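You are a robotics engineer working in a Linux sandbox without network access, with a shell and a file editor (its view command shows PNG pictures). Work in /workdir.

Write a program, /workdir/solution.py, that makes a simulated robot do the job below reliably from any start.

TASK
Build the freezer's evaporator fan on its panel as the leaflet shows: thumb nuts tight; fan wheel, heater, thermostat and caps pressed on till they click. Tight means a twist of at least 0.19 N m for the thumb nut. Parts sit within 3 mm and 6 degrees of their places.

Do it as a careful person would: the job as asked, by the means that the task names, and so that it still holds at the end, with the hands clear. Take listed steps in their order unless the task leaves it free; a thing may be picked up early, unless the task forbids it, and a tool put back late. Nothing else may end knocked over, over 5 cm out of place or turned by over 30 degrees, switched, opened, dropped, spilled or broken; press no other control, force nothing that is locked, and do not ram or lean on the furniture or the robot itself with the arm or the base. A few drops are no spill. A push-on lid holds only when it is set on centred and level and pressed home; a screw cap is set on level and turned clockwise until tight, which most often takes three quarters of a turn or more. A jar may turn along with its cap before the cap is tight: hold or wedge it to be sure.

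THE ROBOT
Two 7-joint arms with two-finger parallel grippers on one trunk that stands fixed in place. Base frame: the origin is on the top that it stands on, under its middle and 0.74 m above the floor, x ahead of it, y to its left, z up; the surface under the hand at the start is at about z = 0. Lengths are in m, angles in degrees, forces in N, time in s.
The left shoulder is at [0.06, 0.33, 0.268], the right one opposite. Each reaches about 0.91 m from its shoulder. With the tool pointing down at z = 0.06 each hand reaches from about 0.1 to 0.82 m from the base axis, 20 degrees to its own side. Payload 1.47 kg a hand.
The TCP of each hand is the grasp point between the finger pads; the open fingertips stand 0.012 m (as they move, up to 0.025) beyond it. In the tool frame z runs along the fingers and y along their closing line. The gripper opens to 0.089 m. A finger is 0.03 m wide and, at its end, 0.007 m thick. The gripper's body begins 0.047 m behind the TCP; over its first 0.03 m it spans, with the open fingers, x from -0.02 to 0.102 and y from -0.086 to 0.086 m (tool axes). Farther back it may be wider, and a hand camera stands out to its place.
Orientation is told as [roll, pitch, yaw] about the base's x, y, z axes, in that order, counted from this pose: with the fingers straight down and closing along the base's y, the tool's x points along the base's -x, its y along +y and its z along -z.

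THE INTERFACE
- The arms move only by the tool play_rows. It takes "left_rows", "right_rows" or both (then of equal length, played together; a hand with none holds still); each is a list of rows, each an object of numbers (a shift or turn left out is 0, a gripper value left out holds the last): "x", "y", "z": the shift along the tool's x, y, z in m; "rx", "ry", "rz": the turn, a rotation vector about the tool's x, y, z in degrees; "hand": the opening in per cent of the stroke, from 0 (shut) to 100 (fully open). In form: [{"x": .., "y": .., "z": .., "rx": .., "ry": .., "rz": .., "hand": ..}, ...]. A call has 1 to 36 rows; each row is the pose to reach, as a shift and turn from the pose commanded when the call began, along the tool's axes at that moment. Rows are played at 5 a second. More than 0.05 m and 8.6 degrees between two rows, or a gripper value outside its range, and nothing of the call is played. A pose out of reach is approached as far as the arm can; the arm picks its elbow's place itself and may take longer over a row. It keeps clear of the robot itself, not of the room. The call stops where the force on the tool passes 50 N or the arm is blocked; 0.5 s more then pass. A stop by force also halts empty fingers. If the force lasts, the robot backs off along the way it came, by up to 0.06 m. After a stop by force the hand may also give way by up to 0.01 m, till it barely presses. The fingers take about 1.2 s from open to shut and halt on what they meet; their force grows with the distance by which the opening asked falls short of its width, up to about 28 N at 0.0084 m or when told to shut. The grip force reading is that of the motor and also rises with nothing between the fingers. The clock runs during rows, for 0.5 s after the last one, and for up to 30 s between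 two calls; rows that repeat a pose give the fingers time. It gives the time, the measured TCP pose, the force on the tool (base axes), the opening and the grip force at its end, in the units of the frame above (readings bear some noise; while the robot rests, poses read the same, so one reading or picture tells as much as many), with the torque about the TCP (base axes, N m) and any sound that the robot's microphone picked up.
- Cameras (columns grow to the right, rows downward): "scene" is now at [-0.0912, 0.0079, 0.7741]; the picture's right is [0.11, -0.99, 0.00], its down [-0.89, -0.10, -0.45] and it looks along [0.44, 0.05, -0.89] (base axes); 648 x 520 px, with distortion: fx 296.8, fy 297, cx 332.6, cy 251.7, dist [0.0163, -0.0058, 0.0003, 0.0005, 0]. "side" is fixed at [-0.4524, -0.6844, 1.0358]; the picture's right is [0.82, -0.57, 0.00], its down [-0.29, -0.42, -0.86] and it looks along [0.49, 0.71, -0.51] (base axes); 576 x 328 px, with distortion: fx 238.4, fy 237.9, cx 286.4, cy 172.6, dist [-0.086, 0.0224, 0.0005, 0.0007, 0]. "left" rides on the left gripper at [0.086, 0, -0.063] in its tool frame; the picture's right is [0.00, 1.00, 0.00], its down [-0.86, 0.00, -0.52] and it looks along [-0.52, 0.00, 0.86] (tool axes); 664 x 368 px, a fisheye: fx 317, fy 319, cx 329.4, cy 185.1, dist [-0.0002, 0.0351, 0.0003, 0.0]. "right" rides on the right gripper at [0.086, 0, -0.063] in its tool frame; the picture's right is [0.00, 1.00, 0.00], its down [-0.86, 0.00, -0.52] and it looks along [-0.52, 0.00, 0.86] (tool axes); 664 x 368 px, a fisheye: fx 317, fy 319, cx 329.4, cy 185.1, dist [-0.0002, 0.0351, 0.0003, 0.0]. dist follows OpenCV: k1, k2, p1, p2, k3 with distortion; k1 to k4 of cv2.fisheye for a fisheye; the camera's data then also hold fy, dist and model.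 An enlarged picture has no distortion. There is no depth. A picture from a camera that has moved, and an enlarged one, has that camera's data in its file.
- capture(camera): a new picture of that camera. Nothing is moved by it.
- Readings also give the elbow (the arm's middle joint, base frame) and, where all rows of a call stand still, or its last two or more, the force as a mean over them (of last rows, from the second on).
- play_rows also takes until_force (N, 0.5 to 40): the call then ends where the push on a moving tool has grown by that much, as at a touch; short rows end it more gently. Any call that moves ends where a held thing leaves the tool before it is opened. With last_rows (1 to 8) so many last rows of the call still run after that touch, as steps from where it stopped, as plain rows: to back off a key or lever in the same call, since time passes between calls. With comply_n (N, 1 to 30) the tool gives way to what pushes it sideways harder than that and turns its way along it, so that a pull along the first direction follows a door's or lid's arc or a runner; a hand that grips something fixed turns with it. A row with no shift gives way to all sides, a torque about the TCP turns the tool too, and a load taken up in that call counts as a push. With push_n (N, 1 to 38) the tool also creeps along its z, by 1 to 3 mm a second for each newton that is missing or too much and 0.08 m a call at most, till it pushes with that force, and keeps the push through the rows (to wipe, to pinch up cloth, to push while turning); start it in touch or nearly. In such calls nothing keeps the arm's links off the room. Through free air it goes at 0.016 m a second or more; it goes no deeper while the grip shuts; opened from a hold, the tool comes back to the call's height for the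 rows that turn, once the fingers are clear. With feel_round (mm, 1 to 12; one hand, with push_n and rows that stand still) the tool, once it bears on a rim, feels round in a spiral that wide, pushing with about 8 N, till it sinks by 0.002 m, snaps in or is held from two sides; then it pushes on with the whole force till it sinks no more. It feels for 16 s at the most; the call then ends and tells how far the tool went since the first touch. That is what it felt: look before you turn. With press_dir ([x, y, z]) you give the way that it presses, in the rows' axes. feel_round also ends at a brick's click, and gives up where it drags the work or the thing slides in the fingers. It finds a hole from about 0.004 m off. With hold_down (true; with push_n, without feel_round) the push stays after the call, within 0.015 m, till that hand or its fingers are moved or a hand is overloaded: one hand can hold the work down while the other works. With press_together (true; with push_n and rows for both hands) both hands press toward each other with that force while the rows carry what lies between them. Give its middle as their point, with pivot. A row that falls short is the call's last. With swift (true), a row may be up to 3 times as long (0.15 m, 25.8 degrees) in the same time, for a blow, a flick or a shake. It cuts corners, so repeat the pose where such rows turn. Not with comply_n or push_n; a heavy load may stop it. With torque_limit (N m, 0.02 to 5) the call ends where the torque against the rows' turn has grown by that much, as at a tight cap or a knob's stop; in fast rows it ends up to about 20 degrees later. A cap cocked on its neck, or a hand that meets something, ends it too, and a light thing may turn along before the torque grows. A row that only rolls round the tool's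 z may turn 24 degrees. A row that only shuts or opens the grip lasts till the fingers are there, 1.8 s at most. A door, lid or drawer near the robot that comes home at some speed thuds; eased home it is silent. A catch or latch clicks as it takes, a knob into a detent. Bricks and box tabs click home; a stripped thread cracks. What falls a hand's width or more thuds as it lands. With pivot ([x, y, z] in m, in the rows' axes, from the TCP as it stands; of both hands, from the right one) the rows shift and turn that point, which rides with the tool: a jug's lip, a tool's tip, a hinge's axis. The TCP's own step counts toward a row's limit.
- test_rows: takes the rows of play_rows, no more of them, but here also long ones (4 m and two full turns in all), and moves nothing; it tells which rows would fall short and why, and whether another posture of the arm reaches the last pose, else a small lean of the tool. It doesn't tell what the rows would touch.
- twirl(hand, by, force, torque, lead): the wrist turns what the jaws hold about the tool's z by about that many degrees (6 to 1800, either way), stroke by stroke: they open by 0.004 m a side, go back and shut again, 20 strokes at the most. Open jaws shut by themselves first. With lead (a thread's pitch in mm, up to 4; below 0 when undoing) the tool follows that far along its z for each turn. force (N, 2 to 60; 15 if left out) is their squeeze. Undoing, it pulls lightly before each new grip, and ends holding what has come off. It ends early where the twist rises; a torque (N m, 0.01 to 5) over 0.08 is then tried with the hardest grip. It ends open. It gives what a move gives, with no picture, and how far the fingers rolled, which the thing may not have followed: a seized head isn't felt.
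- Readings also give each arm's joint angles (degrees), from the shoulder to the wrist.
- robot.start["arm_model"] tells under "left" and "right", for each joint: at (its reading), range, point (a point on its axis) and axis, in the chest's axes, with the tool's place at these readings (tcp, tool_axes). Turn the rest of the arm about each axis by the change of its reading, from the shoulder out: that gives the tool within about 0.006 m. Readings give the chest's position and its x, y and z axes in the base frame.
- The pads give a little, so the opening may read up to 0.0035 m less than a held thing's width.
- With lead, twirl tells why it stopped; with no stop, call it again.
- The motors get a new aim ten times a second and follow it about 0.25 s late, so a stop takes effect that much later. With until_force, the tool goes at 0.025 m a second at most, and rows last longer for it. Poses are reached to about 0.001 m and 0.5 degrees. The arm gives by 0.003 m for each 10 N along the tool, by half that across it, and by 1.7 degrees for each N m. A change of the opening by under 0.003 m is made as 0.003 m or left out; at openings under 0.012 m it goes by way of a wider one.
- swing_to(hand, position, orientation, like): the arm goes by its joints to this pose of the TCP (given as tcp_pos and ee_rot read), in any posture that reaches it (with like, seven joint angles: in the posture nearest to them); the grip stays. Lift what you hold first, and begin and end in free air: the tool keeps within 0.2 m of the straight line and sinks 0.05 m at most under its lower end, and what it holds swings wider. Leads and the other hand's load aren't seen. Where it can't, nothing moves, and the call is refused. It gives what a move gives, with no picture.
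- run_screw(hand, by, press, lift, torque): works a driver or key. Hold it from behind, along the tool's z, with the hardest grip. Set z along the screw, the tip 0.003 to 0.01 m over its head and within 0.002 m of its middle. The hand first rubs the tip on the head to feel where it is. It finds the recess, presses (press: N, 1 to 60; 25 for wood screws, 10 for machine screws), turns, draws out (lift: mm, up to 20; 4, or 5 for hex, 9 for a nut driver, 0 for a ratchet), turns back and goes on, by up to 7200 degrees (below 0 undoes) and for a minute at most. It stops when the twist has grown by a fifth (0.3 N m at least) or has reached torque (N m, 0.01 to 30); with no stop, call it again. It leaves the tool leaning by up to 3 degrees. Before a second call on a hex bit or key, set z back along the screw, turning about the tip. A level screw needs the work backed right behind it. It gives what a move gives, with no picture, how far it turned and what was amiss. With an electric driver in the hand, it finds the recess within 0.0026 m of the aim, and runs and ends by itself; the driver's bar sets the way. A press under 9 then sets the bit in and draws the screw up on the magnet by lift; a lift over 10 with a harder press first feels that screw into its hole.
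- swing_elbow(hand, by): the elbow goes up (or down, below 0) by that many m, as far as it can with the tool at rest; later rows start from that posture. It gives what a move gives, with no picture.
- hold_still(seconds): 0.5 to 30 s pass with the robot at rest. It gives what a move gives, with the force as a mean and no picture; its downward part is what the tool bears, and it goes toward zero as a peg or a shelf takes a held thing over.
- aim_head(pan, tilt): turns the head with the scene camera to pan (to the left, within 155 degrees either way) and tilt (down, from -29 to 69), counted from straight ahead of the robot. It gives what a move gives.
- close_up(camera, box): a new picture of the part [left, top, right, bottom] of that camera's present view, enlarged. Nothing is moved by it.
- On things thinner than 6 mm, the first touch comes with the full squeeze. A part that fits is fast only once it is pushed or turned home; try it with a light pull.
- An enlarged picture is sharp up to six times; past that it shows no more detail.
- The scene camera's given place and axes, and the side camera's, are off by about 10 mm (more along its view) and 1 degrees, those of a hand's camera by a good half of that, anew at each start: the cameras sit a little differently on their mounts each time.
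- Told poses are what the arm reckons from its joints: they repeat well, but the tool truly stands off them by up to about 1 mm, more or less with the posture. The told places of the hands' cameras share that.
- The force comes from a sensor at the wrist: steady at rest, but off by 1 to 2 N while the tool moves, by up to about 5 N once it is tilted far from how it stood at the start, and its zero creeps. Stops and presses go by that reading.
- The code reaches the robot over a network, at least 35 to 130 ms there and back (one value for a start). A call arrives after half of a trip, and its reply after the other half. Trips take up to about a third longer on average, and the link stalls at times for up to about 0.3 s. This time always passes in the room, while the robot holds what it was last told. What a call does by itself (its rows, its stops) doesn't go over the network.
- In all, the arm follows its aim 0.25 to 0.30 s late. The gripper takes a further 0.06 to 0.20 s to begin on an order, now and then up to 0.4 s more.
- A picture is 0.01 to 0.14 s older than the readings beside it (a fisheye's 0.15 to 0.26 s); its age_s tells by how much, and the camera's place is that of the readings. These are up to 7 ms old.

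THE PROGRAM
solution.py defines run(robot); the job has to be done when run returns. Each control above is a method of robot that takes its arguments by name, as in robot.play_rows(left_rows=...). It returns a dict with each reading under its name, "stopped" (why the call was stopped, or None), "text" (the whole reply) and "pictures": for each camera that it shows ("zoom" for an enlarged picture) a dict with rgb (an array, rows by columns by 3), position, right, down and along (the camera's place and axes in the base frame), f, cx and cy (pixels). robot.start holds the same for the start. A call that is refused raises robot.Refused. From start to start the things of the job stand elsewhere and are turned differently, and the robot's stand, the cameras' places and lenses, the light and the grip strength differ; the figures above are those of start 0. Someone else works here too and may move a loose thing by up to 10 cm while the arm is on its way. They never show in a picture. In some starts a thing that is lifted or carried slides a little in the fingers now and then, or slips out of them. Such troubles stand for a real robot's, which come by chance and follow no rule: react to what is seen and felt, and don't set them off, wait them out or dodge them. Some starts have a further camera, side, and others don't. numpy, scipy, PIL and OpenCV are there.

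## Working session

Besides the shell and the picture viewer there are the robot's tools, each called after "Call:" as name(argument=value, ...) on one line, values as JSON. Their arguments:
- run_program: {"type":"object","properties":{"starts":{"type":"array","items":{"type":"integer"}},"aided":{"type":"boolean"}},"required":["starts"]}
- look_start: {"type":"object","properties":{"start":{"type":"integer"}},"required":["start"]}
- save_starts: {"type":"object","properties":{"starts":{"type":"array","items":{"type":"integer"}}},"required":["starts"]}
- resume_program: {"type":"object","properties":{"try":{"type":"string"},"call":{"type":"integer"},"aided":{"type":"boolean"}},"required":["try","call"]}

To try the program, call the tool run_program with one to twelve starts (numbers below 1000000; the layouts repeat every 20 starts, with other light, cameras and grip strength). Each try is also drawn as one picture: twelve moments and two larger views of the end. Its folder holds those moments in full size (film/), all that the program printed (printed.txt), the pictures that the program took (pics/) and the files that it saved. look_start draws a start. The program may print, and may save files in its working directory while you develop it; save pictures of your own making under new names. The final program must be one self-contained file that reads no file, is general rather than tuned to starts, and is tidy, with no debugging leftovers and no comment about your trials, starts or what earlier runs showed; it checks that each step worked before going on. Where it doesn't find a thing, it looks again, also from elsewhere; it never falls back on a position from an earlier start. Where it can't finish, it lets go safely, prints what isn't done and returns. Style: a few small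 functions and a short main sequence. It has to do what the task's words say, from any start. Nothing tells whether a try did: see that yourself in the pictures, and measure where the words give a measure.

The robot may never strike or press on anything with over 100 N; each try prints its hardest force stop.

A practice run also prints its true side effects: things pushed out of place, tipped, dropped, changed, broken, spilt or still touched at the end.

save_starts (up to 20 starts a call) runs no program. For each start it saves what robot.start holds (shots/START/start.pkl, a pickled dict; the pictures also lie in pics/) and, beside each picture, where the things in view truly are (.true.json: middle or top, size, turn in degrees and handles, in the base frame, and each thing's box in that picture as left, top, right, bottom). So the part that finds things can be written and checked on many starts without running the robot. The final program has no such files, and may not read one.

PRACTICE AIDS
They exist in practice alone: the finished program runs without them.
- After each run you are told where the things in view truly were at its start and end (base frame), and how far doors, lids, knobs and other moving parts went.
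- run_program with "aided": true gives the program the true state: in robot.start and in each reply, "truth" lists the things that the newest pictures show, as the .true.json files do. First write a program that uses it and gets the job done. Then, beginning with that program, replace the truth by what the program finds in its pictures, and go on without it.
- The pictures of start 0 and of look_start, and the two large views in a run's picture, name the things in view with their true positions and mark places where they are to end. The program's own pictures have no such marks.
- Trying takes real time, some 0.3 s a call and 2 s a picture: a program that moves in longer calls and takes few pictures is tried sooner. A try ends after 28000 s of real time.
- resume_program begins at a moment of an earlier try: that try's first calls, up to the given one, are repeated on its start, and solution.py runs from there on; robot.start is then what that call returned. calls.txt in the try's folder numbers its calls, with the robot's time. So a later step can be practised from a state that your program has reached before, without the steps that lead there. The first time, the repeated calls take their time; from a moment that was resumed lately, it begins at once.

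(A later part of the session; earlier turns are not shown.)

```bash
cd /workdir; cp -r src dev/src_v12; cat src/c_parts.py src/d_hand.py
```

```text
# ---------------------------------------------------------------- the panel and its parts

# The panel's frame lies under the fan's axis; its x points to the heater, its y to the motor's coil.
PILLARS = [(x, y) for x in (-64, 64) for y in (-64, 64)]
STUDS = [(-46, 0), (46, 0)]
SIDES = (-1, 1)
ABOVE = np.array([0, 0, 500.0])
PLATE = (-89, 199, -94.3, 94.3, 1.4, 11.4)


def panel_shape(with_outline):
    def strip(x, y0, y1, z0, z1):
        return [((x, y0, z0), (x, y0, z1)), ((x, y0, z1), (x, y1, z1)), ((x, y1, z1), (x, y1, z0))]

    guides = [line for s in SIDES for line in strip(30.9 * s, 31, 44.9, 12, 39.5)]
    clips = [line for a in SIDES for b in SIDES for line in strip(127 + 10.3 * a, 61.1 * b, 70.9 * b, 13.4, 31.9)]
    return Shape(
        cylinders=[(*p, 7.37, 12, 116, 5.93) for p in PILLARS] + [(*p, 3, 116, 142.8) for p in PILLARS]
        + [(*p, 3, 12, 86.9) for p in STUDS] + [(0, 0, 16, 12, 17.1), (171, 30, 14.5, 12, 19.8)],
        boxes=[(-26, 26, 30.1, 45.9, 12, 25.2), (119.2, 134.8, 76.2, 79.9, 12, 28.6),
               (119.2, 134.8, -79.9, -76.2, 12, 28.6)],
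        circles=[(0, 0, 12.55, 17.1), (171, 30, 10.3, 19.8)] + [(*p, 1.65, 145) for p in PILLARS]
        + [(*p, 1.95, 88.3) for p in STUDS],
        lines=guides + clips + Shape(boxes=[PLATE] * with_outline).lines,
        bulk=[(*PLATE[:5], 9), (25.5, 30.5, 31.5, 44.5, 11, 36), (-30.5, -25.5, 31.5, 44.5, 11, 36),
              (118, 136, 61.5, 71, 11, 25), (118, 136, -71, -61.5, 11, 25)])


def tube(radius, height, bore):
    return Shape([(0, 0, radius, 0, height)], circles=[(0, 0, bore, 0), (0, 0, bore, height)])


def nut_shape(faceted):
    if not faceted:
        return Shape([(0, 0, 6.9, 0, 3.9), (0, 0, 12.7, 4, 14)], circles=[(0, 0, 3.3, 0), (0, 0, 3.3, 14)])
    corners = [(12.93 * np.cos(a), 12.93 * np.sin(a)) for a in np.radians(range(0, 361, 30))]
    lines = [((*a, z), (*b, z)) for a, b in zip(corners, corners[1:]) for z in (4, 14)]
    return Shape([(0, 0, 6.9, 0, 3.9)], circles=[(0, 0, 3.3, 0), (0, 0, 3.3, 14)], lines=lines, bulk=[(0, 0, 12.6, 4, 14)])


def wheel_shape():
    outline = [(11.8, -25.7, 3), (35, -35.6, 3), (44, -35.9, 3)] + [(50, 32.8 * k, 10 + 7 * k) for k in np.linspace(-1, 1, 7)]
    outline += [(44, 35.9, 17), (35, 35.6, 17), (11.8, 25.7, 17)]
    blades = [[moved(upright(yaw=a + blade), (r, 0, z)) for r, a, z in outline] for blade in range(0, 360, 90)]
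    return Shape([(0, 0, 11.8, 16, 29)], lines=[line for b in blades for line in zip(b, b[1:])], bulk=[(0, 0, 49, 0, 2.5)])


def guard_shape():
    return Shape([(0, 0, 15.1, 0, 16)] + [(*p, 8, 0, 4) for p in PILLARS], circles=[(*p, 3.7, 4) for p in PILLARS],
                 hoops=HOOPS.hoops, rods=[((0.19 * x, 0.19 * y, 2), (0.9 * x, 0.9 * y, 2), 2.2) for x, y in PILLARS])


HOOPS = Shape([(0, 0, 15.1, 0, 16)], hoops=[(r, 4.5, 1.25) for r in (29.4, 43.4, 57.4)])
PANEL, PANEL_DETAILS = panel_shape(True), panel_shape(False)


@dataclass(eq=False)
class Part:
    name: str
    shape: Shape
    colour: str
    patch: tuple          # radius and height of a circle on its top that has this colour
    size: float           # the radius that takes it all in
    width: float          # between the fingers
    tips: float           # the height to which the fingertips go
    period: int = 0       # the turn after which it looks the same; 0 if round
    turns: tuple = tuple(range(0, 360, 15))   # the turns against it with which the tool can hold it
    shifts: tuple = (0, -5, 5, -10, 10)   # how far off the fingers' middle it may be held, the best first
    lean: float = 0       # how the tool leans to take it
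    centre: float = 0     # how far along its x the fingers' middle goes
    rest: float = 0       # how high its origin is over the surface that it waits on
    share: float = 0.62   # how much of its outline a picture of it shows at the least
    deck: float = 0       # how high over its origin a small part may come to rest on it
    tilt: float = 0       # by how much it is tipped over
    rubber: bool = False
    large: bool = False


LENGTHWISE = (0, -5, 5, -10, 10, -22, 22, -34, 34)
SPACER = Part("spacer", tube(7, 56, 3.5), "white", (5.3, 56), 7, 14, 32)
BUSH = Part("bush", tube(12, 14, 4.85), "black", (8.5, 14), 12, 24, 6, rubber=True)
NUT = Part("thumb nut", nut_shape(True), "gold", (8, 14), 13, 25.5, 3)
GROMMET = Part("grommet", tube(8, 12, 3.5), "red", (5.8, 12), 8, 16, 2, rubber=True)
CAP = Part("cap", Shape([(0, 0, 7.5, 0, 16), (0, 0, 7.4, 16, 19, 4.5)], circles=[(0, 0, 3.4, 0)]), "white", (2.5, 19), 7.5, 15, 3)
THERMOSTAT = Part("thermostat", Shape([(0, 0, 9.95, 0, 7.5), (0, 0, 11.4, 7.5, 19.5)]), "orange", (6, 20), 11.5, 23, 9.5)
WHEEL = Part("fan wheel", wheel_shape(), "white", (6, 30), 50, 23.6, 19, 90, deck=10, large=True)
GUARD = Part("guard", guard_shape(), "black", (8, 16), 99, 30, 7, 90, deck=5.5, large=True)
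STRAP = Part("strap", Shape(boxes=[(-57.85, 57.85, -11.9, 11.9, -0.4, 9)], circles=[(0, 0, 4.4, 9)] + [(*p, 3.65, 9) for p in STUDS]),
             "blue", (8, 9), 59, 24, 2, 180, (0, 180), LENGTHWISE, deck=9, large=True)
HEATER = Part("heater", Turned(Shape([(0, 0, 6.1, -58, 58), (0, 0, 6.9, 58, 74.7), (0, 0, 6.9, -74.7, -58)]), pose(turn=(90, 0, 0))),
              "tan", (2.5, 5.5), 75, 12, -5, 180, (90, 270), LENGTHWISE, rest=7, large=True)
MOTOR = Part("motor", Shape([(0, 0, 16, 33, 37, 12), (0, 0, 4.5, 37, 46), (0, 0, 2.45, 47, 89.5)],
                            [(-24, 24, -22, 24.3, 13.5, 32.8), (17, 23.9, 24.3, 45.8, 13.3, 32.7), (-23.9, -17, 24.3, 45.8, 13.3, 32.7),
                             (15, 17, 24.5, 50, 9.2, 36.8), (-17, -15, 24.5, 50, 9.2, 36.8)],
                            bulk=[(-15, 15, 26, 47, 11, 35), (0, 0, 12, 9, 13), (0, 0, 4.5, 0, 9)]),
             "any", (8, 37), 55, 4.9, 54, 360, (0, 180), rest=3, deck=33, large=True)
REVERSIBLE = (SPACER, BUSH, GROMMET)
HOLDERS = {SPACER: Shape([(0, 0, 2.5, 0, 27)]), MOTOR: Shape([(0, 0, 19, -3, 9)], [(-15, 15, 31, 45, -3, 11)]),
           HEATER: Shape(boxes=[(-12, 12, y - 4, y + 4, -7, 1) for y in (-65, 65)])}


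def tipped(part, tilt):
    """What a small part is like when it is tipped by so much, with its foot toward x."""
    length, reversible = part.patch[1], part in REVERSIBLE
    shape, middle = (nut_shape(tilt == 180), 9) if part is NUT else (part.shape, length / 2)
    T = pose(turn=(0, -tilt, 0)) @ upright(z=-middle)
    z = -moved(T, shape.edges(ABOVE, 1)[0])[:, 2].min()
    leaning = replace(part, shape=Turned(shape, raised(T, z)), tilt=tilt, patch=(0.3 * part.width, z), tips=max(z - 7, 2),
                      size=max(length, part.width) / 2, period=360, turns=(0, 180), colour="dark" if part is BUSH else part.colour)
    if tilt == 90:
        shifts, lean = ((0, -7, -14), -30) if part is SPACER else ((4,), -20)
        return replace(leaning, patch=(3, part.width), tips=1.2, shifts=shifts, lean=lean, share=0.45,
                       period=180 if reversible else 360, turns=(0, 180) if reversible else (0,))
    if tilt == 180:
        return replace(leaning, patch=(5.3, length), tips=2, shifts=(4,), lean=-30, period=0, turns=part.turns)
    return leaning


def toppled(part):
    """The ways in which a part may lie after a fall, other than on its foot."""
    return [] if part.large else [tipped(part, tilt) for tilt in range(30, 91 if part in REVERSIBLE else 181, 30)]


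COLOURS = {
    "any": lambda r, g, b: True,
    "white": lambda r, g, b: min(r, g, b) > 0.72 * max(r, g, b) and g > 70,
    "black": lambda r, g, b: min(r, g, b) > 0.6 * max(r, g, b) - 8,
    "dark": lambda r, g, b: 0.6 * max(r, g, b) - 8 < min(r, g, b) < 85,
    "gold": lambda r, g, b: b < 0.75 * g and 0.5 * g < r < 1.5 * g,
    "red": lambda r, g, b: r > 1.4 * max(g, b),
    "orange": lambda r, g, b: r > 1.1 * g > 1.2 * b,
    "blue": lambda r, g, b: b > 1.25 * r and b > 1.1 * g,
    "tan": lambda r, g, b: r > 0.95 * b,
}

# The leaflet's steps: a part, its seat on the panel, the height at which it has to be lined up with it,
# what makes it fast, and the height of the motor's shaft if it has to get over that first.
Step = namedtuple("Step", "part seat entry hold shaft", defaults=["nothing", 0])
STEPS = [
    *[Step(SPACER, upright(*p, 12), 88.3) for p in STUDS],
    Step(BUSH, upright(0, 0, 12), 17, "ring"),
    Step(MOTOR, upright(0, 0, 17), 26),
    Step(BUSH, upright(0, 0, 54), 63, shaft=108),
    Step(STRAP, upright(0, 0, 68), 88.3, shaft=108),
    *[Step(NUT, upright(*p, 77), 88.3, "thread") for p in STUDS],
    Step(WHEEL, upright(0, 0, 93), 108, "click"),
    Step(THERMOSTAT, upright(171, 30, 13), 21, "click"),
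    Step(HEATER, upright(127, 0, 27.5), 38, "click"),
    *[Step(GROMMET, upright(*p, 116), 145) for p in PILLARS],
    Step(GUARD, upright(0, 0, 129.3), 145),
    *[Step(CAP, upright(*p, 133.1), 145, "click") for p in PILLARS],
]
PARTS = {step.part.name: step.part for step in STEPS}


# ---------------------------------------------------------------- the arms

CARRY = 245   # the TCP's height when it travels
OPENING, RELEASE = 9, 6   # how much wider than a part the jaws stand to take it, and to let it go
WALL, FREEZER = 700, 715   # the x of the wall ahead and the y of the freezer on the left, at their nearest
DOWN = np.diag([-1.0, 1, -1, 1])   # the tool's axes with the fingers straight down
MOUNT = np.array([[0, -0.8562, -0.5166, 86], [1, 0, 0, 0], [0, -0.5166, 0.8562, -64], [0, 0, 0, 1]])
LINKS = [(0, 0, 0), (0, 0, 293), (52.5, 0, 0), (-77.4, 0, 342.5), (0, 0, 0), (-76, 0, 97), (0, 0, 149.8)]
WRIST = upright(z=-246.8)   # in the tool frame
WRIST_STAGES = [(0, 40), (50, 20), (100, 17), (145, 10), (160, -30)]
JOINT_RANGE = np.array([[-168, 168], [-109, 111], [-168, 168], [4, 176], [-168, 168], [-88, 171], [-168, 168]])


def finger_length(gap):
    """How far the fingertips stand beyond the TCP."""
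    return np.sqrt(55 ** 2 - (gap / 2 - 9) ** 2) - 30


def gripper(gap):
    """The gripper's bulk in the tool frame."""
    g, tip = gap / 2, finger_length(gap)
    finger = [(-15, 15, g, g + thick, tip - upper, tip - lower)
              for lower, upper, thick in ((0, 10, 9), (10, 28, 15), (28, 44, 22), (44, 56, 29), (56, 100, max(41, 55 - g)))]
    other = [(x0, x1, -y1, -y0, z0, z1) for x0, x1, y0, y1, z0, z1 in finger]
    body = [(-22, 22, -48, 48, -75, -48), (-50, 38, -45, 45, -125, -75), (38, 70, -12, 12, -100, -70), (70, 102, -14, 14, -125, -48)]
    return finger + other + body


def sleeve(radius, start, end):
    """Points round the z axis."""
    return [(radius * np.cos(a), radius * np.sin(a), z) for z in range(start, end, 12) for a in np.linspace(0, 2 * np.pi, radius // 2)]


@lru_cache
def skin(gap, leaning=False):
    """Points all over the gripper and the wrist, in the tool frame. The wrist of a leaning tool may bulge to any side."""
    grids = [np.stack(np.meshgrid(*[np.linspace(a, b, int(b - a) // 4 + 2) for a, b in zip(box[::2], box[1::2])]), -1)
             for box in gripper(gap)]
    wrist = sleeve(52, -329, -120) + (sleeve(80, -292, -215) + sleeve(110, -292, -215)) * leaning
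    return np.vstack([np.take(grid, (0, -1), axis).reshape(-1, 3) for grid in grids for axis in range(3)] + [wrist])


def overhead(T):
    return raised(T, CARRY - T[2, 3])


def backed(T, by):
    """The tool's pose when it is drawn back along its fingers till it stands so much higher."""
    return T @ upright(z=by / T[2, 2])


def tool_pose(side, joints):
    T = pose((60, 330 * side, 268))
    for k, (angle, link) in enumerate(zip(joints, LINKS)):
        T = T @ pose(turn=(0, angle, 0) if k % 2 else (0, 0, -side * angle)) @ pose(link)
    return T @ upright(yaw=180)


def forearm(side, joints):
    """Points in and well round the forearm."""
    return moved(tool_pose(side, joints[:4]), sleeve(35, -300, 0) + sleeve(65, -300, 0))


def overreach(T):
    """By how much the wrist comes too near the wall or the freezer when the tool has this pose."""
    return max(0, *((T @ WRIST)[:2, 3] + 90 - (WALL, FREEZER)))


def postures(side, T, flipped):
    """Joint angles that give the tool pose T, with the wrist on the shoulder's side of the tool or, flipped, beyond it."""
    def about_y(a):
        return pose(turn=(0, np.degrees(a), 0))[:3, :3]

    upper, fore = np.array([52.5, 0, 293]), np.array([-77.4, 0, 342.5])
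    shoulder, axis = np.array([60, 330 * side, 268]), T[:3, 2]
    outward = (T[:3, 3] - shoulder) * (1, 1, 0)
    if flipped and np.linalg.norm(outward) > 300 or overreach(T):
        return []
    outward = unit(outward - axis * (outward @ axis))
    offset = -0.866 * outward + 0.5 * side * np.cross(outward, axis) if flipped else outward
    span = (T @ WRIST)[:3, 3] - 76 * offset - shoulder
    bend = (span @ span - upper @ upper - fore @ fore) / (2 * np.linalg.norm(upper) * np.linalg.norm(fore))
    q4 = np.arccos(np.clip(bend, -1, 1)) + np.arctan2(upper[0], upper[2]) - np.arctan2(fore[0], fore[2])
    local = about_y(-q4) @ upper + fore
    cosine = local[2] / np.hypot(span @ axis, span @ offset)
    if max(abs(bend), abs(cosine)) >= 1:
        return []
    found, R6 = [], np.c_[-offset, np.cross(offset, axis), axis]
    for elbow in SIDES:
        a = np.arctan2(span @ offset, span @ axis) + elbow * np.arccos(cosine)
        forearm = np.cos(a) * axis + np.sin(a) * offset
        normal = (span - local[2] * forearm) / local[0]
        R4 = np.c_[normal, np.cross(forearm, normal), forearm]
        R3, M, N = R4 @ about_y(-q4), R4.T @ R6, R6.T @ T[:3, :3]
        for s in SIDES:
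            q = np.degrees([np.arctan2(s * R3[1, 2], s * R3[0, 2]), s * np.arccos(np.clip(R3[2, 2], -1, 1)),
                            np.arctan2(s * R3[2, 1], -s * R3[2, 0]), q4, np.arctan2(-M[0, 1], M[1, 1]),
                            np.arctan2(-M[2, 0], M[2, 2]), np.arctan2(-N[1, 0], -N[0, 0])])
            q[::2] *= -side
            if np.all(q > JOINT_RANGE[:, 0]) and np.all(q < JOINT_RANGE[:, 1]):
                found.append(q)
    return sorted(found, key=lambda q: abs(q[2]))


class Hand:
    """One arm with its gripper and camera."""

    def __init__(self, robot, name):
        self.robot, self.name, self.side = robot, name, 1 if name == "left" else -1
        self.reply, self.mount = robot.start, MOUNT
        self.aim, self.parked = self.pose, False   # the pose that was last commanded
        self.part = self.held = None   # what it holds, and that part's pose in the tool frame
        self.gauged, self.clicked = None, False   # the part's fit when it was gripped, and whether it has clicked since

    def call(self, control, **arguments):
        """Runs a control; returns why it was stopped, or None."""
        self.reply = self.listen(getattr(self.robot, control)(**arguments))
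        if self.part and self.gap < self.part.width / 2:
            self.aim = self.pose
            self.release()   # the fingers may have shut on a stud
            raise Setback("the part slipped out of the fingers")
        return self.reply["stopped"] or ("out of reach" if "out of reach" in self.reply["text"] else None)

    def listen(self, reply):
        self.clicked |= "snap" in reply["text"] or "click" in reply["text"]
        return reply

    def read(self, key):
        return np.array(self.reply[f"{self.name}_{key}"])

    @property
    def pose(self):
        turn = Rotation.from_euler("xyz", self.read("ee_rot"), degrees=True)
        return pose(1000 * self.read("tcp_pos"), turn.as_rotvec(degrees=True)) @ DOWN

    @property
    def gap(self):
        return 1000 * float(self.read("finger_gap"))

    @property
    def load(self):
        return -self.read("contact_force")[2]

    @property
    def flipped(self):
        return abs(self.read("joint angles")[4]) > 100

    def reach(self, T):
        """How far a pose is from this arm's shoulder, seen from above."""
        return np.hypot(T[0, 3] - 60, T[1, 3] - 330 * self.side)

    def rows(self, goal, step=40.0):
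        way = as_vector(inverse(self.aim) @ goal)
        n = min(35, int(max(np.linalg.norm(way[:3]) / step, np.linalg.norm(way[3:5]) / 6, abs(way[5]) / 6)) + 1)
        way[:3] /= 1000
        rows = [dict(zip(("x", "y", "z", "rx", "ry", "rz"), (way * min(k, n) / n).tolist())) for k in range(1, n + 2)]
        return {f"{self.name}_rows": rows}

    def move(self, goal, step=40.0, **options):
        stopped = self.call("play_rows", **self.rows(goal, step), **options)
        self.aim = self.pose if stopped or "push_n" in options else goal
        if self.part and self.part.rubber and "left the tool" in (stopped or ""):   # a light grip is often taken for none
            return self.move(goal, step, **options)
        return stopped

    def lift(self, by, step=40.0, **options):
        return self.move(raised(self.aim, by), step, **options)

    def work(self, control, **arguments):
        """Runs a control that moves the tool by itself; returns why it was stopped, or None."""
        stopped = self.call(control, **arguments)
        self.aim = self.pose
        return stopped

    def can_move(self, goal):
        return "short" not in self.robot.test_rows(**self.rows(goal))["text"]

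    def open(self, gap):
        for _ in range(3):
            if not self.call("play_rows", **{f"{self.name}_rows": [{"hand": min(100.0, gap / 0.889)}]}):
                return
            self.aim = self.pose

    def grip(self, part):
        """Shuts the fingers on a part. Rubber is held lightly, so that its hole stays open."""
        self.open(part.width - 2.5 if part.rubber else 0)

    def release(self):
        part, self.part = self.part, None
        self.open(part.width + RELEASE)

    def swing_to(self, goal, joints):
        turn = Rotation.from_matrix((goal @ DOWN)[:3, :3]).as_euler("xyz", degrees=True)
        try:
            self.call("swing_to", hand=self.name, position=(goal[:3, 3] / 1000).tolist(), orientation=turn.tolist(),
                      like=[float(q) for q in joints])
        except self.robot.Refused:
            return False
        self.aim, self.parked = goal if apart(self.pose, goal) < 2 else self.pose, False
        return apart(self.pose, goal) < 5

    def change_sides(self):
        """Takes the wrist to the tool's other side, with the arm drawn in and the hand raised."""
        for roll, pitch in WRIST_STAGES[::-1 if self.flipped else 1]:
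            joints = (0, -60, 0, 150, roll, pitch, 0)
            self.swing_to(tool_pose(self.side, joints), joints)

    def swing(self, goal, flipped=False):
        """Goes to a pose through free air; tells whether it got there."""
        options = postures(self.side, goal, flipped)
        if options and flipped != self.flipped:
            self.change_sides()
        if not options or flipped != self.flipped:
            return False
        by_joints = (tool_pose(self.side, q) for q in np.linspace(self.read("joint angles"), options[0], 9)[1:])
        straight = (self.aim @ pose(v[:3], v[3:]) for v in np.linspace(0, as_vector(inverse(self.aim) @ goal), 9)[1:])
        allowed = overreach(self.aim) + 30
        return (max(map(overreach, by_joints)) < allowed and self.swing_to(goal, options[0])
                or max(map(overreach, straight)) < allowed and self.can_move(goal) and not self.move(goal))

    def look(self, middle=None, size=None):
        """An enlarged picture of so many mm round a point, or of as much as one takes in."""
        time.sleep(0.2)
        camera, centre, half = self.pose @ self.mount, np.array([329.4, 185.1]), 184
        if middle is not None:
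            p = moved(inverse(camera), middle)
            centre = centre + 318 * np.arctan2(np.hypot(*p[:2]), p[2]) * unit(p[:2])
            half = np.clip(318 * np.arctan(size / 2 / np.linalg.norm(p)), 50, 184)
        centre = np.clip(centre, half, np.array([664, 368]) - half)
        box = [int(v) for v in np.r_[centre - half, centre + half]]
        picture = self.listen(self.robot.close_up(camera=self.name, box=box))["pictures"]["zoom"]
        gap = max(self.gap, self.part.width) if self.part else self.gap
        return View(picture, camera, [(Shape(bulk=gripper(gap)[:10]), self.pose)])
```

```bash
cd /workdir; cat src/e_bench.py src/g_main.py
```

```text
# ---------------------------------------------------------------- finding things

TRAY, RIM = 4, 14   # the heights of the trays' floors and rims
TILES = np.array([(x, y) for x in range(10, 700, 90) for y in range(-540, 700, 90)])
LOOKOUTS = [(330, 330, 90), (330, -230, 270), (330, 460, 90), (330, -110, 270), (330, 200, 90), (330, -360, 270),
            (420, 330, 180), (420, -260, 180), (300, 420, 270), (300, -330, 90), (330, 60, 90), (330, 60, 270),
            (250, 60, 180), (450, 430, 20), (450, -380, 340), (250, 520, 180), (250, -480, 180)]
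ROBOT = Shape(bulk=[(60, 330, 62, 0, 350), (60, -330, 62, 0, 350), (0, 0, 55, 0, 80), (0, 0, 84, 80, 108), (0, 0, 35, 108, 800)])
ROOM = Shape(bulk=[(WALL, 2000, -2000, 2000, -50, 2000), (-2000, 2000, FREEZER, 2000, -50, 2000)])
LEAFLET = Shape(bulk=[(0, 200, -230, 230, -50, 450)])


@dataclass(eq=False)
class Thing:
    part: Part
    pose: np.ndarray
    urgent: bool = False   # it sits askew on its seat
    phantom: bool = False   # a closer look did not show it, or could not be had
    refusals: int = 0   # how often a hand has found no way to it
    heading: tuple = (0, 0, 0)   # the tool's x axis when the hand came for it


class Bench:
    """What is known of the work."""

    def __init__(self):
        self.panel, self.done = None, []   # the panel's pose and the steps that are done
        self.loose, self.taken = [], []   # things that wait, and things as they lay before they were taken
        self.failed = []   # things as they were thought to lie when a go with them failed
        self.upset = set()   # the names of the parts that may have fallen
        self.trays = {}   # for each side: half the tray's length and width, and its pose
        self.bumps = []   # solids that stand for what has blocked the fingers

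    def mounted(self):
        return [(step.part.shape, self.panel @ step.seat) for step in self.done]

    def solids(self, but=None):
        loose = [(thing.part.shape, thing.pose) for thing in self.loose if thing is not but]
        return [(PANEL, self.panel)] + self.mounted() + loose

    def known(self, part):
        return [thing for thing in self.loose if thing.part.name == part.name]

    def holders(self):
        return [(HOLDERS[thing.part], thing.pose) for thing in self.taken if thing.part in HOLDERS]

    def scenery(self):
        """The robot, the room, and the leaflet, which leans back behind the panel and the trays."""
        corners = moved(self.panel, [(x, y, 0) for x in PLATE[:2] for y in PLATE[2:4]])
        rims = [moved(T, (a * i, b * j, 0))[0] for a, b, T in self.trays.values() for i in SIDES for j in SIDES]
        foot = max(corners[:, 0].max() + 15, min(max(rims, default=0), 500))
        return [(ROBOT, np.eye(4)), (ROOM, np.eye(4)), (LEAFLET, pose((foot, corners[:, 1].mean(), 0), (0, 15, 0)))]

    def failures(self, thing):
        return [other for other in self.failed if other.part.name == thing.part.name and apart(other.pose, thing.pose) < thing.part.size]

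    def in_tray(self, T):
        return any((np.abs(inverse(tray) @ T)[:2, 3] < (a, b)).all() for a, b, tray in self.trays.values())

    def floor(self, T):
        """The height of the table, the tray or the plate under a pose."""
        x, y = (inverse(self.panel) @ T)[:2, 3]
        return PLATE[5] if PLATE[0] < x < PLATE[1] and PLATE[2] < y < PLATE[3] else TRAY * self.in_tray(T)

    def may_lean(self, part):
        """Whether such a part may have come to rest on something else."""
        return part.size > 20 and part.name in self.upset

    def has_room(self, thing):
        """Whether a thing can be where it seems to be. A large part that fell may lie in among the others."""
        points = thing.part.shape.edges(ABOVE, 4)[0]
        points = moved(thing.pose, np.vstack([points] + [points * (0.5, 0.5, 0) + (0, 0, z) for z in (2, 4, 8)]))
        solids, depth = (self.solids() + self.holders(), 3) if thing.part.tilt else (self.solids(), 1.2)
        solids += [] if self.in_tray(thing.pose) else self.scenery()
        return thing.part.large and thing.part.name in self.upset or distances(points, solids).min() > -depth

    def missing(self):
        """The kinds of parts of which fewer are known than are still needed."""
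        needed = [step.part for step in STEPS[len(self.done):]]
        return [part for part in dict.fromkeys(needed) if len(self.known(part)) < needed.count(part)]


def level(T):
    return upright(*T[:2, 3], 0, yaw_of(T))


def fit_panel(view, bench, start, rough, others=(), least=80):
    """The panel's pose in a picture, or None if it isn't near start."""
    def others_at(T):
        return [(step.part.shape, T @ step.seat) for step in bench.done] + list(others)

    if rough:
        start = fit([view], PANEL, level(start), (8, 8, rough, 0.5, 0.5, 3), 6, others_at(start)).pose
    found = fit([view], PANEL_DETAILS, start, (1.5, 1.5, 1, 0.25, 0.25, 0.5), 1.5, others_at(start), raised(start, 80))
    return found.pose if found.share > 0.45 and found.count > least else None


def search_panel(view, bench, middle, radius, others=()):
    mounted = [(step.part.shape, step.seat) for step in bench.done]
    for _, start in search(view, PANEL, np.eye(4), middle, radius, range(0, 360, 3), 4, mounted):
        found = fit_panel(view, bench, start, 4, others)
        if found is not None:
            return found


def hover(hand, x, y, z=CARRY, prefer=180):
    """Brings the hand over a place, with its camera turned about the way that is preferred."""
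    yaws = sorted(range(0, 360, 15), key=lambda yaw: abs(wrapped(yaw - prefer)))
    return any(hand.swing(upright(x, y, z, yaw) @ DOWN) for yaw in yaws)


def find_panel(hand, bench):
    for x, y, yaw in ((310, 70, 90), (310, 70, 270), (310, 170, 180), (310, -30, 180), (400, 70, 90), (240, 70, 270)):
        if hover(hand, x, y, 320, yaw):
            found = search_panel(hand.look(), bench, (x, y), 220)
            if found is not None:
                bench.panel = found
                return
    raise Trouble("the panel was not found")


def solve_mount(seen, panel):
    """The camera's mount and the panel's pose that best explain pairs of a tool pose and the panel's pose to the camera."""
    def solution(v):
        return pose(v[:3], v[3:6]) @ MOUNT, level(panel) @ pose((*v[6:8], 0), v[8:])

    def errors(v):
        mount, place = solution(v)
        wrong = [as_vector(inverse(place @ upright(z=80)) @ tool @ mount @ T @ upright(z=80)) for tool, T in seen]
        return np.r_[(np.array(wrong) / (0.2, 0.2, 0.3, 0.08, 0.08, 0.08)).ravel(), v[:6] / (5, 5, 5, 0.6, 0.6, 0.6)]

    return solution(least_squares(errors, np.zeros(11), loss="soft_l1").x)


def calibrate(hand, bench):
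    """Finds how the camera sits on the hand, from pictures of the panel while the wrist turns."""
    x, y = bench.panel[:2, 3]
    outward, shots = np.degrees(np.arctan2(y - 330 * hand.side, x - 60)), []
    for turn in (45, 135, 225, 315):
        goal = upright(x, y, CARRY, outward + turn) @ DOWN
        hand.move(goal) if shots else hand.swing(goal)
        shots.append((hand.pose, hand.look()))
    for _ in range(4):
        seen = []
        for tool, view in shots:
            view.camera = tool @ hand.mount
            found = fit_panel(view, bench, bench.panel, 4)
            found = search_panel(view, bench, (x, y), 130) if found is None else found
            if found is not None:
                seen.append((tool, inverse(view.camera) @ found))
        if len(seen) < 2:
            raise Trouble("the panel could not be measured")
        hand.mount, bench.panel = solve_mount(seen, bench.panel)


def has_colour(view, part, T, known=False):
    """Whether a part's top has its colour. Glare bleaches it: that passes for a thing that is known to be there."""
    def ring(radius, arc):
        a = np.arctan2(*(inverse(T) @ view.camera)[1::-1, 3]) + np.linspace(-arc, arc, 12)
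        return view.colour(moved(T, np.c_[radius * np.cos(a), radius * np.sin(a), 0 * a + part.patch[1]])) + 1

    colour = ring(part.patch[0], 1.5 if part.tilt else 2.9)
    if part.tilt and part.colour == "white":   # it is warmer than the greys round it
        round_it = ring(part.size + 8, 2.9)
        if colour[0] / colour[2] < 1.04 * round_it[0] / round_it[2] and not known:
            return False
    tinged = part.colour in ("gold", "orange") and not part.tilt and colour[2] < 0.93 * colour[0]
    return COLOURS[part.colour](*colour) or colour.max() > 240 and (known or tinged)


def share_in_sight(view, part, T, others):
    """How much of a part's outline the picture would show."""
    eye = moved(inverse(T), view.camera[:3, 3])
    points = part.shape.edges(eye, 3)[0]
    return view.shows(moved(T, points[~part.shape.hides(points, eye, -0.2)]), others).mean()


def fit_part(views, part, starts, slack, reach, others, frame=None, give=0.01):
    """The best fit of a part from any of these starts; slack leaves out the turn about its axis."""
    spins, turn = ((0, 10, -10), 13) if part is NUT else ((0,), 170 / part.size if part.period else 0.01)
    found = max((fit(views, part.shape, start @ upright(yaw=spin), (*slack, turn), reach, others, frame, give)
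                 for start in starts for spin in spins), key=merit)
    spun = 0 if part.period else yaw_of(inverse(starts[0]) @ found.pose)
    return found._replace(pose=found.pose @ upright(yaw=-spun))


def fit_loose(view, bench, thing, doubt=-0.07):
    """The fit of a loose thing near its pose, or None if the picture doesn't show it there."""
    part, others = thing.part, bench.solids(but=thing)
    flat = [raised(level(thing.pose), TRAY + part.rest)] * bench.may_lean(part)
    found = fit_part([view], part, [thing.pose] + flat, (3, 3, 1.5, 0.1, 0.1), 3, others)
    for reach in (3, 5, 2) if bench.may_lean(part) else ():
        freer = fit_part([view], part, [found.pose], (6, 6, 8, 8, 8), reach, others)
        found = freer if freer.share > found.share + 0.04 and freer.pose[2, 3] > -2 else found
    sunk = part is NUT and found.pose[2, 3] < bench.floor(found.pose) - 3   # as one on its head seems to be
    if found.share > part.share + doubt and found.count > 15 and not sunk and has_colour(view, part, found.pose, thing in bench.loose):
        return found


def find_trays(view, bench):
    """Notes where a teal tray is, if the picture shows more of it than is known."""
    r, g, b = cv2.GaussianBlur(view.rgb, (0, 0), 1.2).transpose(2, 0, 1)
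    teal = (np.minimum(g, b) > 1.35 * r + 3) & (b < 1.35 * g) & (g < 1.35 * b)
    teal = cv2.morphologyEx(teal.astype(np.uint8), cv2.MORPH_OPEN, np.ones((5, 5), np.uint8))
    for outline in cv2.findContours(teal, cv2.RETR_EXTERNAL, cv2.CHAIN_APPROX_SIMPLE)[0]:
        (x, y), (length, width), yaw = cv2.minAreaRect(view.on_level(outline[:, 0], RIM)[:, :2].astype(np.float32))
        a, b, _ = bench.trays.get(y > 0, (80, 80, None))
        if 4.2 * a * b < length * width and max(length, width) < 340:
            bench.trays[y > 0] = (length / 2, width / 2, upright(x, y, 0, yaw))


def leaning_by(tilts):
    """Poses that lean by these angles, to all sides."""
    return [pose(turn=(tilt * np.cos(a), tilt * np.sin(a), 0))
            for tilt in tilts for a in np.radians(np.arange(0, 360, 720 / max(tilt, 2)))]


def guesses(view, bench, part, tiles):
    """Rough poses in which a picture may show a part round these places or, after a fall, on the panel."""
    def best(stances, middles, radius, shape=part.shape):
        yaws = np.arange(0, shape is part.shape and part.period or 1, 110 * cell / part.size)
        found = [(score, T) for stance in stances for middle in middles
                 for score, T in search(view, shape, stance, middle, radius, yaws, cell, most=30 if part.tilt else 4)
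                 if score > 0.3 and (not part.tilt or has_colour(view, part, T))]
        return [T for _, T in sorted(found, key=lambda guess: -guess[0])[:12]]

    def grounded(T):
        sight = T[:3, 3] - view.camera[:3, 3]
        return pose(sight * (bench.floor(T) - TRAY) / sight[2]) @ T

    cell, standing, axis = 3 if part.large else 1.5, upright(z=TRAY + part.rest), bench.panel[:2, 3]
    poses = best([standing], tiles, 46)
    if part.name not in bench.upset:
        return poses
    decks = [upright(z=step.seat[2, 3] + step.part.deck) for step in bench.done if step.part.deck]
    poses = [grounded(T) for T in poses] + best(decks[-2:], [axis], 65)[:4]
    if part.tilt:
        poses = [T @ upright(yaw=turn) for T in poses for turn in range(0, part.period or 1, 90)]
    if part is MOTOR and poses:
        poses += best([standing @ lean for lean in leaning_by((12, 24, 36))], [poses[0][:2, 3]], 40)
    if part is GUARD and not any(fit_loose(view, bench, Thing(part, T)) for T in poses[:2]):
        hanging = [raised(lean, z) for z in range(20, 165, 12) for lean in leaning_by((0, 14, 26, 36, 45, 54))]
        poses += [T @ upright(yaw=turn) for T in best(hanging, [axis], 160, HOOPS)[:3] for turn in range(0, 90, 10)]
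    return poses


def sightings(view, bench, part, tiles):
    """Where a picture shows a part round these places: pairs of a score and a thing."""
    for start in guesses(view, bench, part, tiles):
        thing = Thing(part, start)
        doubt = 0.04 * sum(other.phantom for other in bench.failures(thing))
        if start[2, 3] > 30 and not part.large:   # much else looks like it there
            doubt += 0.78 - part.share
        elif part.tilt and not bench.in_tray(start):
            doubt += {"white": 0.1, "dark": 0.3}.get(part.colour, 0) if part.tilt == 90 else 0.15
        found = bench.has_room(thing) and fit_loose(view, bench, thing, doubt)
        if found and share_in_sight(view, part, found.pose, bench.solids()) > 0.6:
            yield merit(found) - doubt * found.count, Thing(part, found.pose)


def candidates(view, bench, name, tiles):
    """The sightings of a kind of part, in any way that it may lie, the best first."""
    stances = [PARTS[name]] + toppled(PARTS[name]) * (name in bench.upset)
    return sorted((pair for stance in stances for pair in sightings(view, bench, stance, tiles)), key=lambda pair: -pair[0])


def survey(hand, bench):
    """Brings the list of loose parts up to date with what the hand's camera sees."""
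    view, middle = hand.look(), hand.pose[:2, 3]
    find_trays(view, bench)
    for thing in list(bench.loose):
        near = np.hypot(*(thing.pose[:2, 3] - middle)) < 150
        if near and share_in_sight(view, thing.part, thing.pose, bench.solids(but=thing)) > 0.6:
            found = fit_loose(view, bench, thing)
            if found:
                thing.pose = found.pose
            else:
                bench.loose.remove(thing)
    pixels = view.project(np.c_[TILES, np.zeros(len(TILES))])[0] / view.rgb.shape[1::-1]
    tiles = TILES[(np.abs(pixels - 0.5) < 0.6).all(1) & (np.hypot(*(TILES - middle).T) < 230)]
    for part in sorted(bench.missing(), key=lambda part: -part.size):
        for _, thing in candidates(view, bench, part.name, tiles):
            if part in bench.missing() and bench.has_room(thing):
                bench.loose.append(thing)


# ---------------------------------------------------------------- the job

def park(hand):
    if not hand.parked:
        withdraw(hand)
        hand.parked = hover(hand, 240, 520 * hand.side, 300)


def call_up(hands, hand):
    """Gets the other arm out of this one's way."""
    park(next(other for other in hands if other is not hand))
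    return hand


def get_ready(hands, bench):
    left, right = hands
    find_panel(call_up(hands, right), bench)
    for hand in (right, left):
        calibrate(call_up(hands, hand), bench)
        x, y, yaw = next(place for place in LOOKOUTS if place[1] * hand.side > 0)
        hover(hand, x, y, CARRY, yaw)
        survey(hand, bench)


def locate(hands, bench, part):
    """The loose part of this kind that is easiest to get at; looks round till one is known."""
    def rank(thing):
        return not thing.urgent, 30 * len(bench.failures(thing)) + easiest(bench, thing)[0]

    for _ in range(2):
        for x, y, yaw in sorted(LOOKOUTS, key=lambda place: hands[place[1] < 100].parked):
            if not bench.known(part) and hover(call_up(hands, hands[y < 100]), x, y, CARRY, yaw):
                survey(hands[y < 100], bench)
        if bench.known(part):
            return min(bench.known(part), key=rank)
        bench.upset.add(part.name)
    raise Trouble(f"no {part.name} was found")


def clear(hand, bench):
    """Gets the hand up and empty."""
    for _ in range(3):
        try:
            withdraw(hand)
            return hand.part and put_down(hand, bench)
        except Setback:
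            pass


def attempt(hand, bench, step, thing):
    """One go at a step: with a loose thing or, without one, at a part that may be on its seat already."""
    try:
        if not thing:
            return finish(hand, bench, step, visit(hand, bench, step))
        make_room(hand, bench, thing)
        take(hand, bench, thing)
        if hand.part is step.part:
            finish(hand, bench, step, put_on(hand, bench, step))
        else:
            set_aside(hand, bench, thing)
    except Setback as setback:
        print(f"{step.part.name}: {setback}")
        bench.upset.add(step.part.name)
        bench.failed += [replace(thing)] if thing else []
        clear(hand, bench)
        lost_over_seat = thing and apart(hand.pose, overhead(bench.panel @ step.seat)) < 60   # the seat is visited first
        if step.part in bench.missing() and not lost_over_seat:
            survey(hand, bench)


def do_step(hands, bench, step):
    done, taken = len(bench.done), len(bench.taken)
    for go in range(1, 25):
        thing, seat = locate(hands, bench, step.part), bench.panel @ step.seat
        nearer, farther = sorted(hands, key=lambda hand: max(hand.reach(thing.pose), hand.reach(seat) * (thing.part is step.part)))
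        hand = call_up(hands, farther if thing.refusals % 2 or go % 4 == 0 else nearer)
        attempt(hand, bench, step, thing)
        if hand.part:
            break
        if len(bench.done) == done and len(bench.taken) > taken and step.part in bench.missing():
            attempt(call_up(hands, min(hands, key=lambda hand: hand.reach(seat))), bench, step, None)
        if len(bench.done) > done:
            return
    raise Trouble(f"the {step.part.name} could not be put on")


def run(robot):
    hands, bench = [Hand(robot, "left"), Hand(robot, "right")], Bench()
    try:
        get_ready(hands, bench)
        for step in STEPS:
            do_step(hands, bench, step)
        print("The fan is built.")
    except (Trouble, robot.Refused) as trouble:
        print(f"Stopped: {trouble}. Not put on:", ", ".join(step.part.name for step in STEPS[len(bench.done):]))
    for hand in hands:
        clear(hand, bench)
        park(hand)
```

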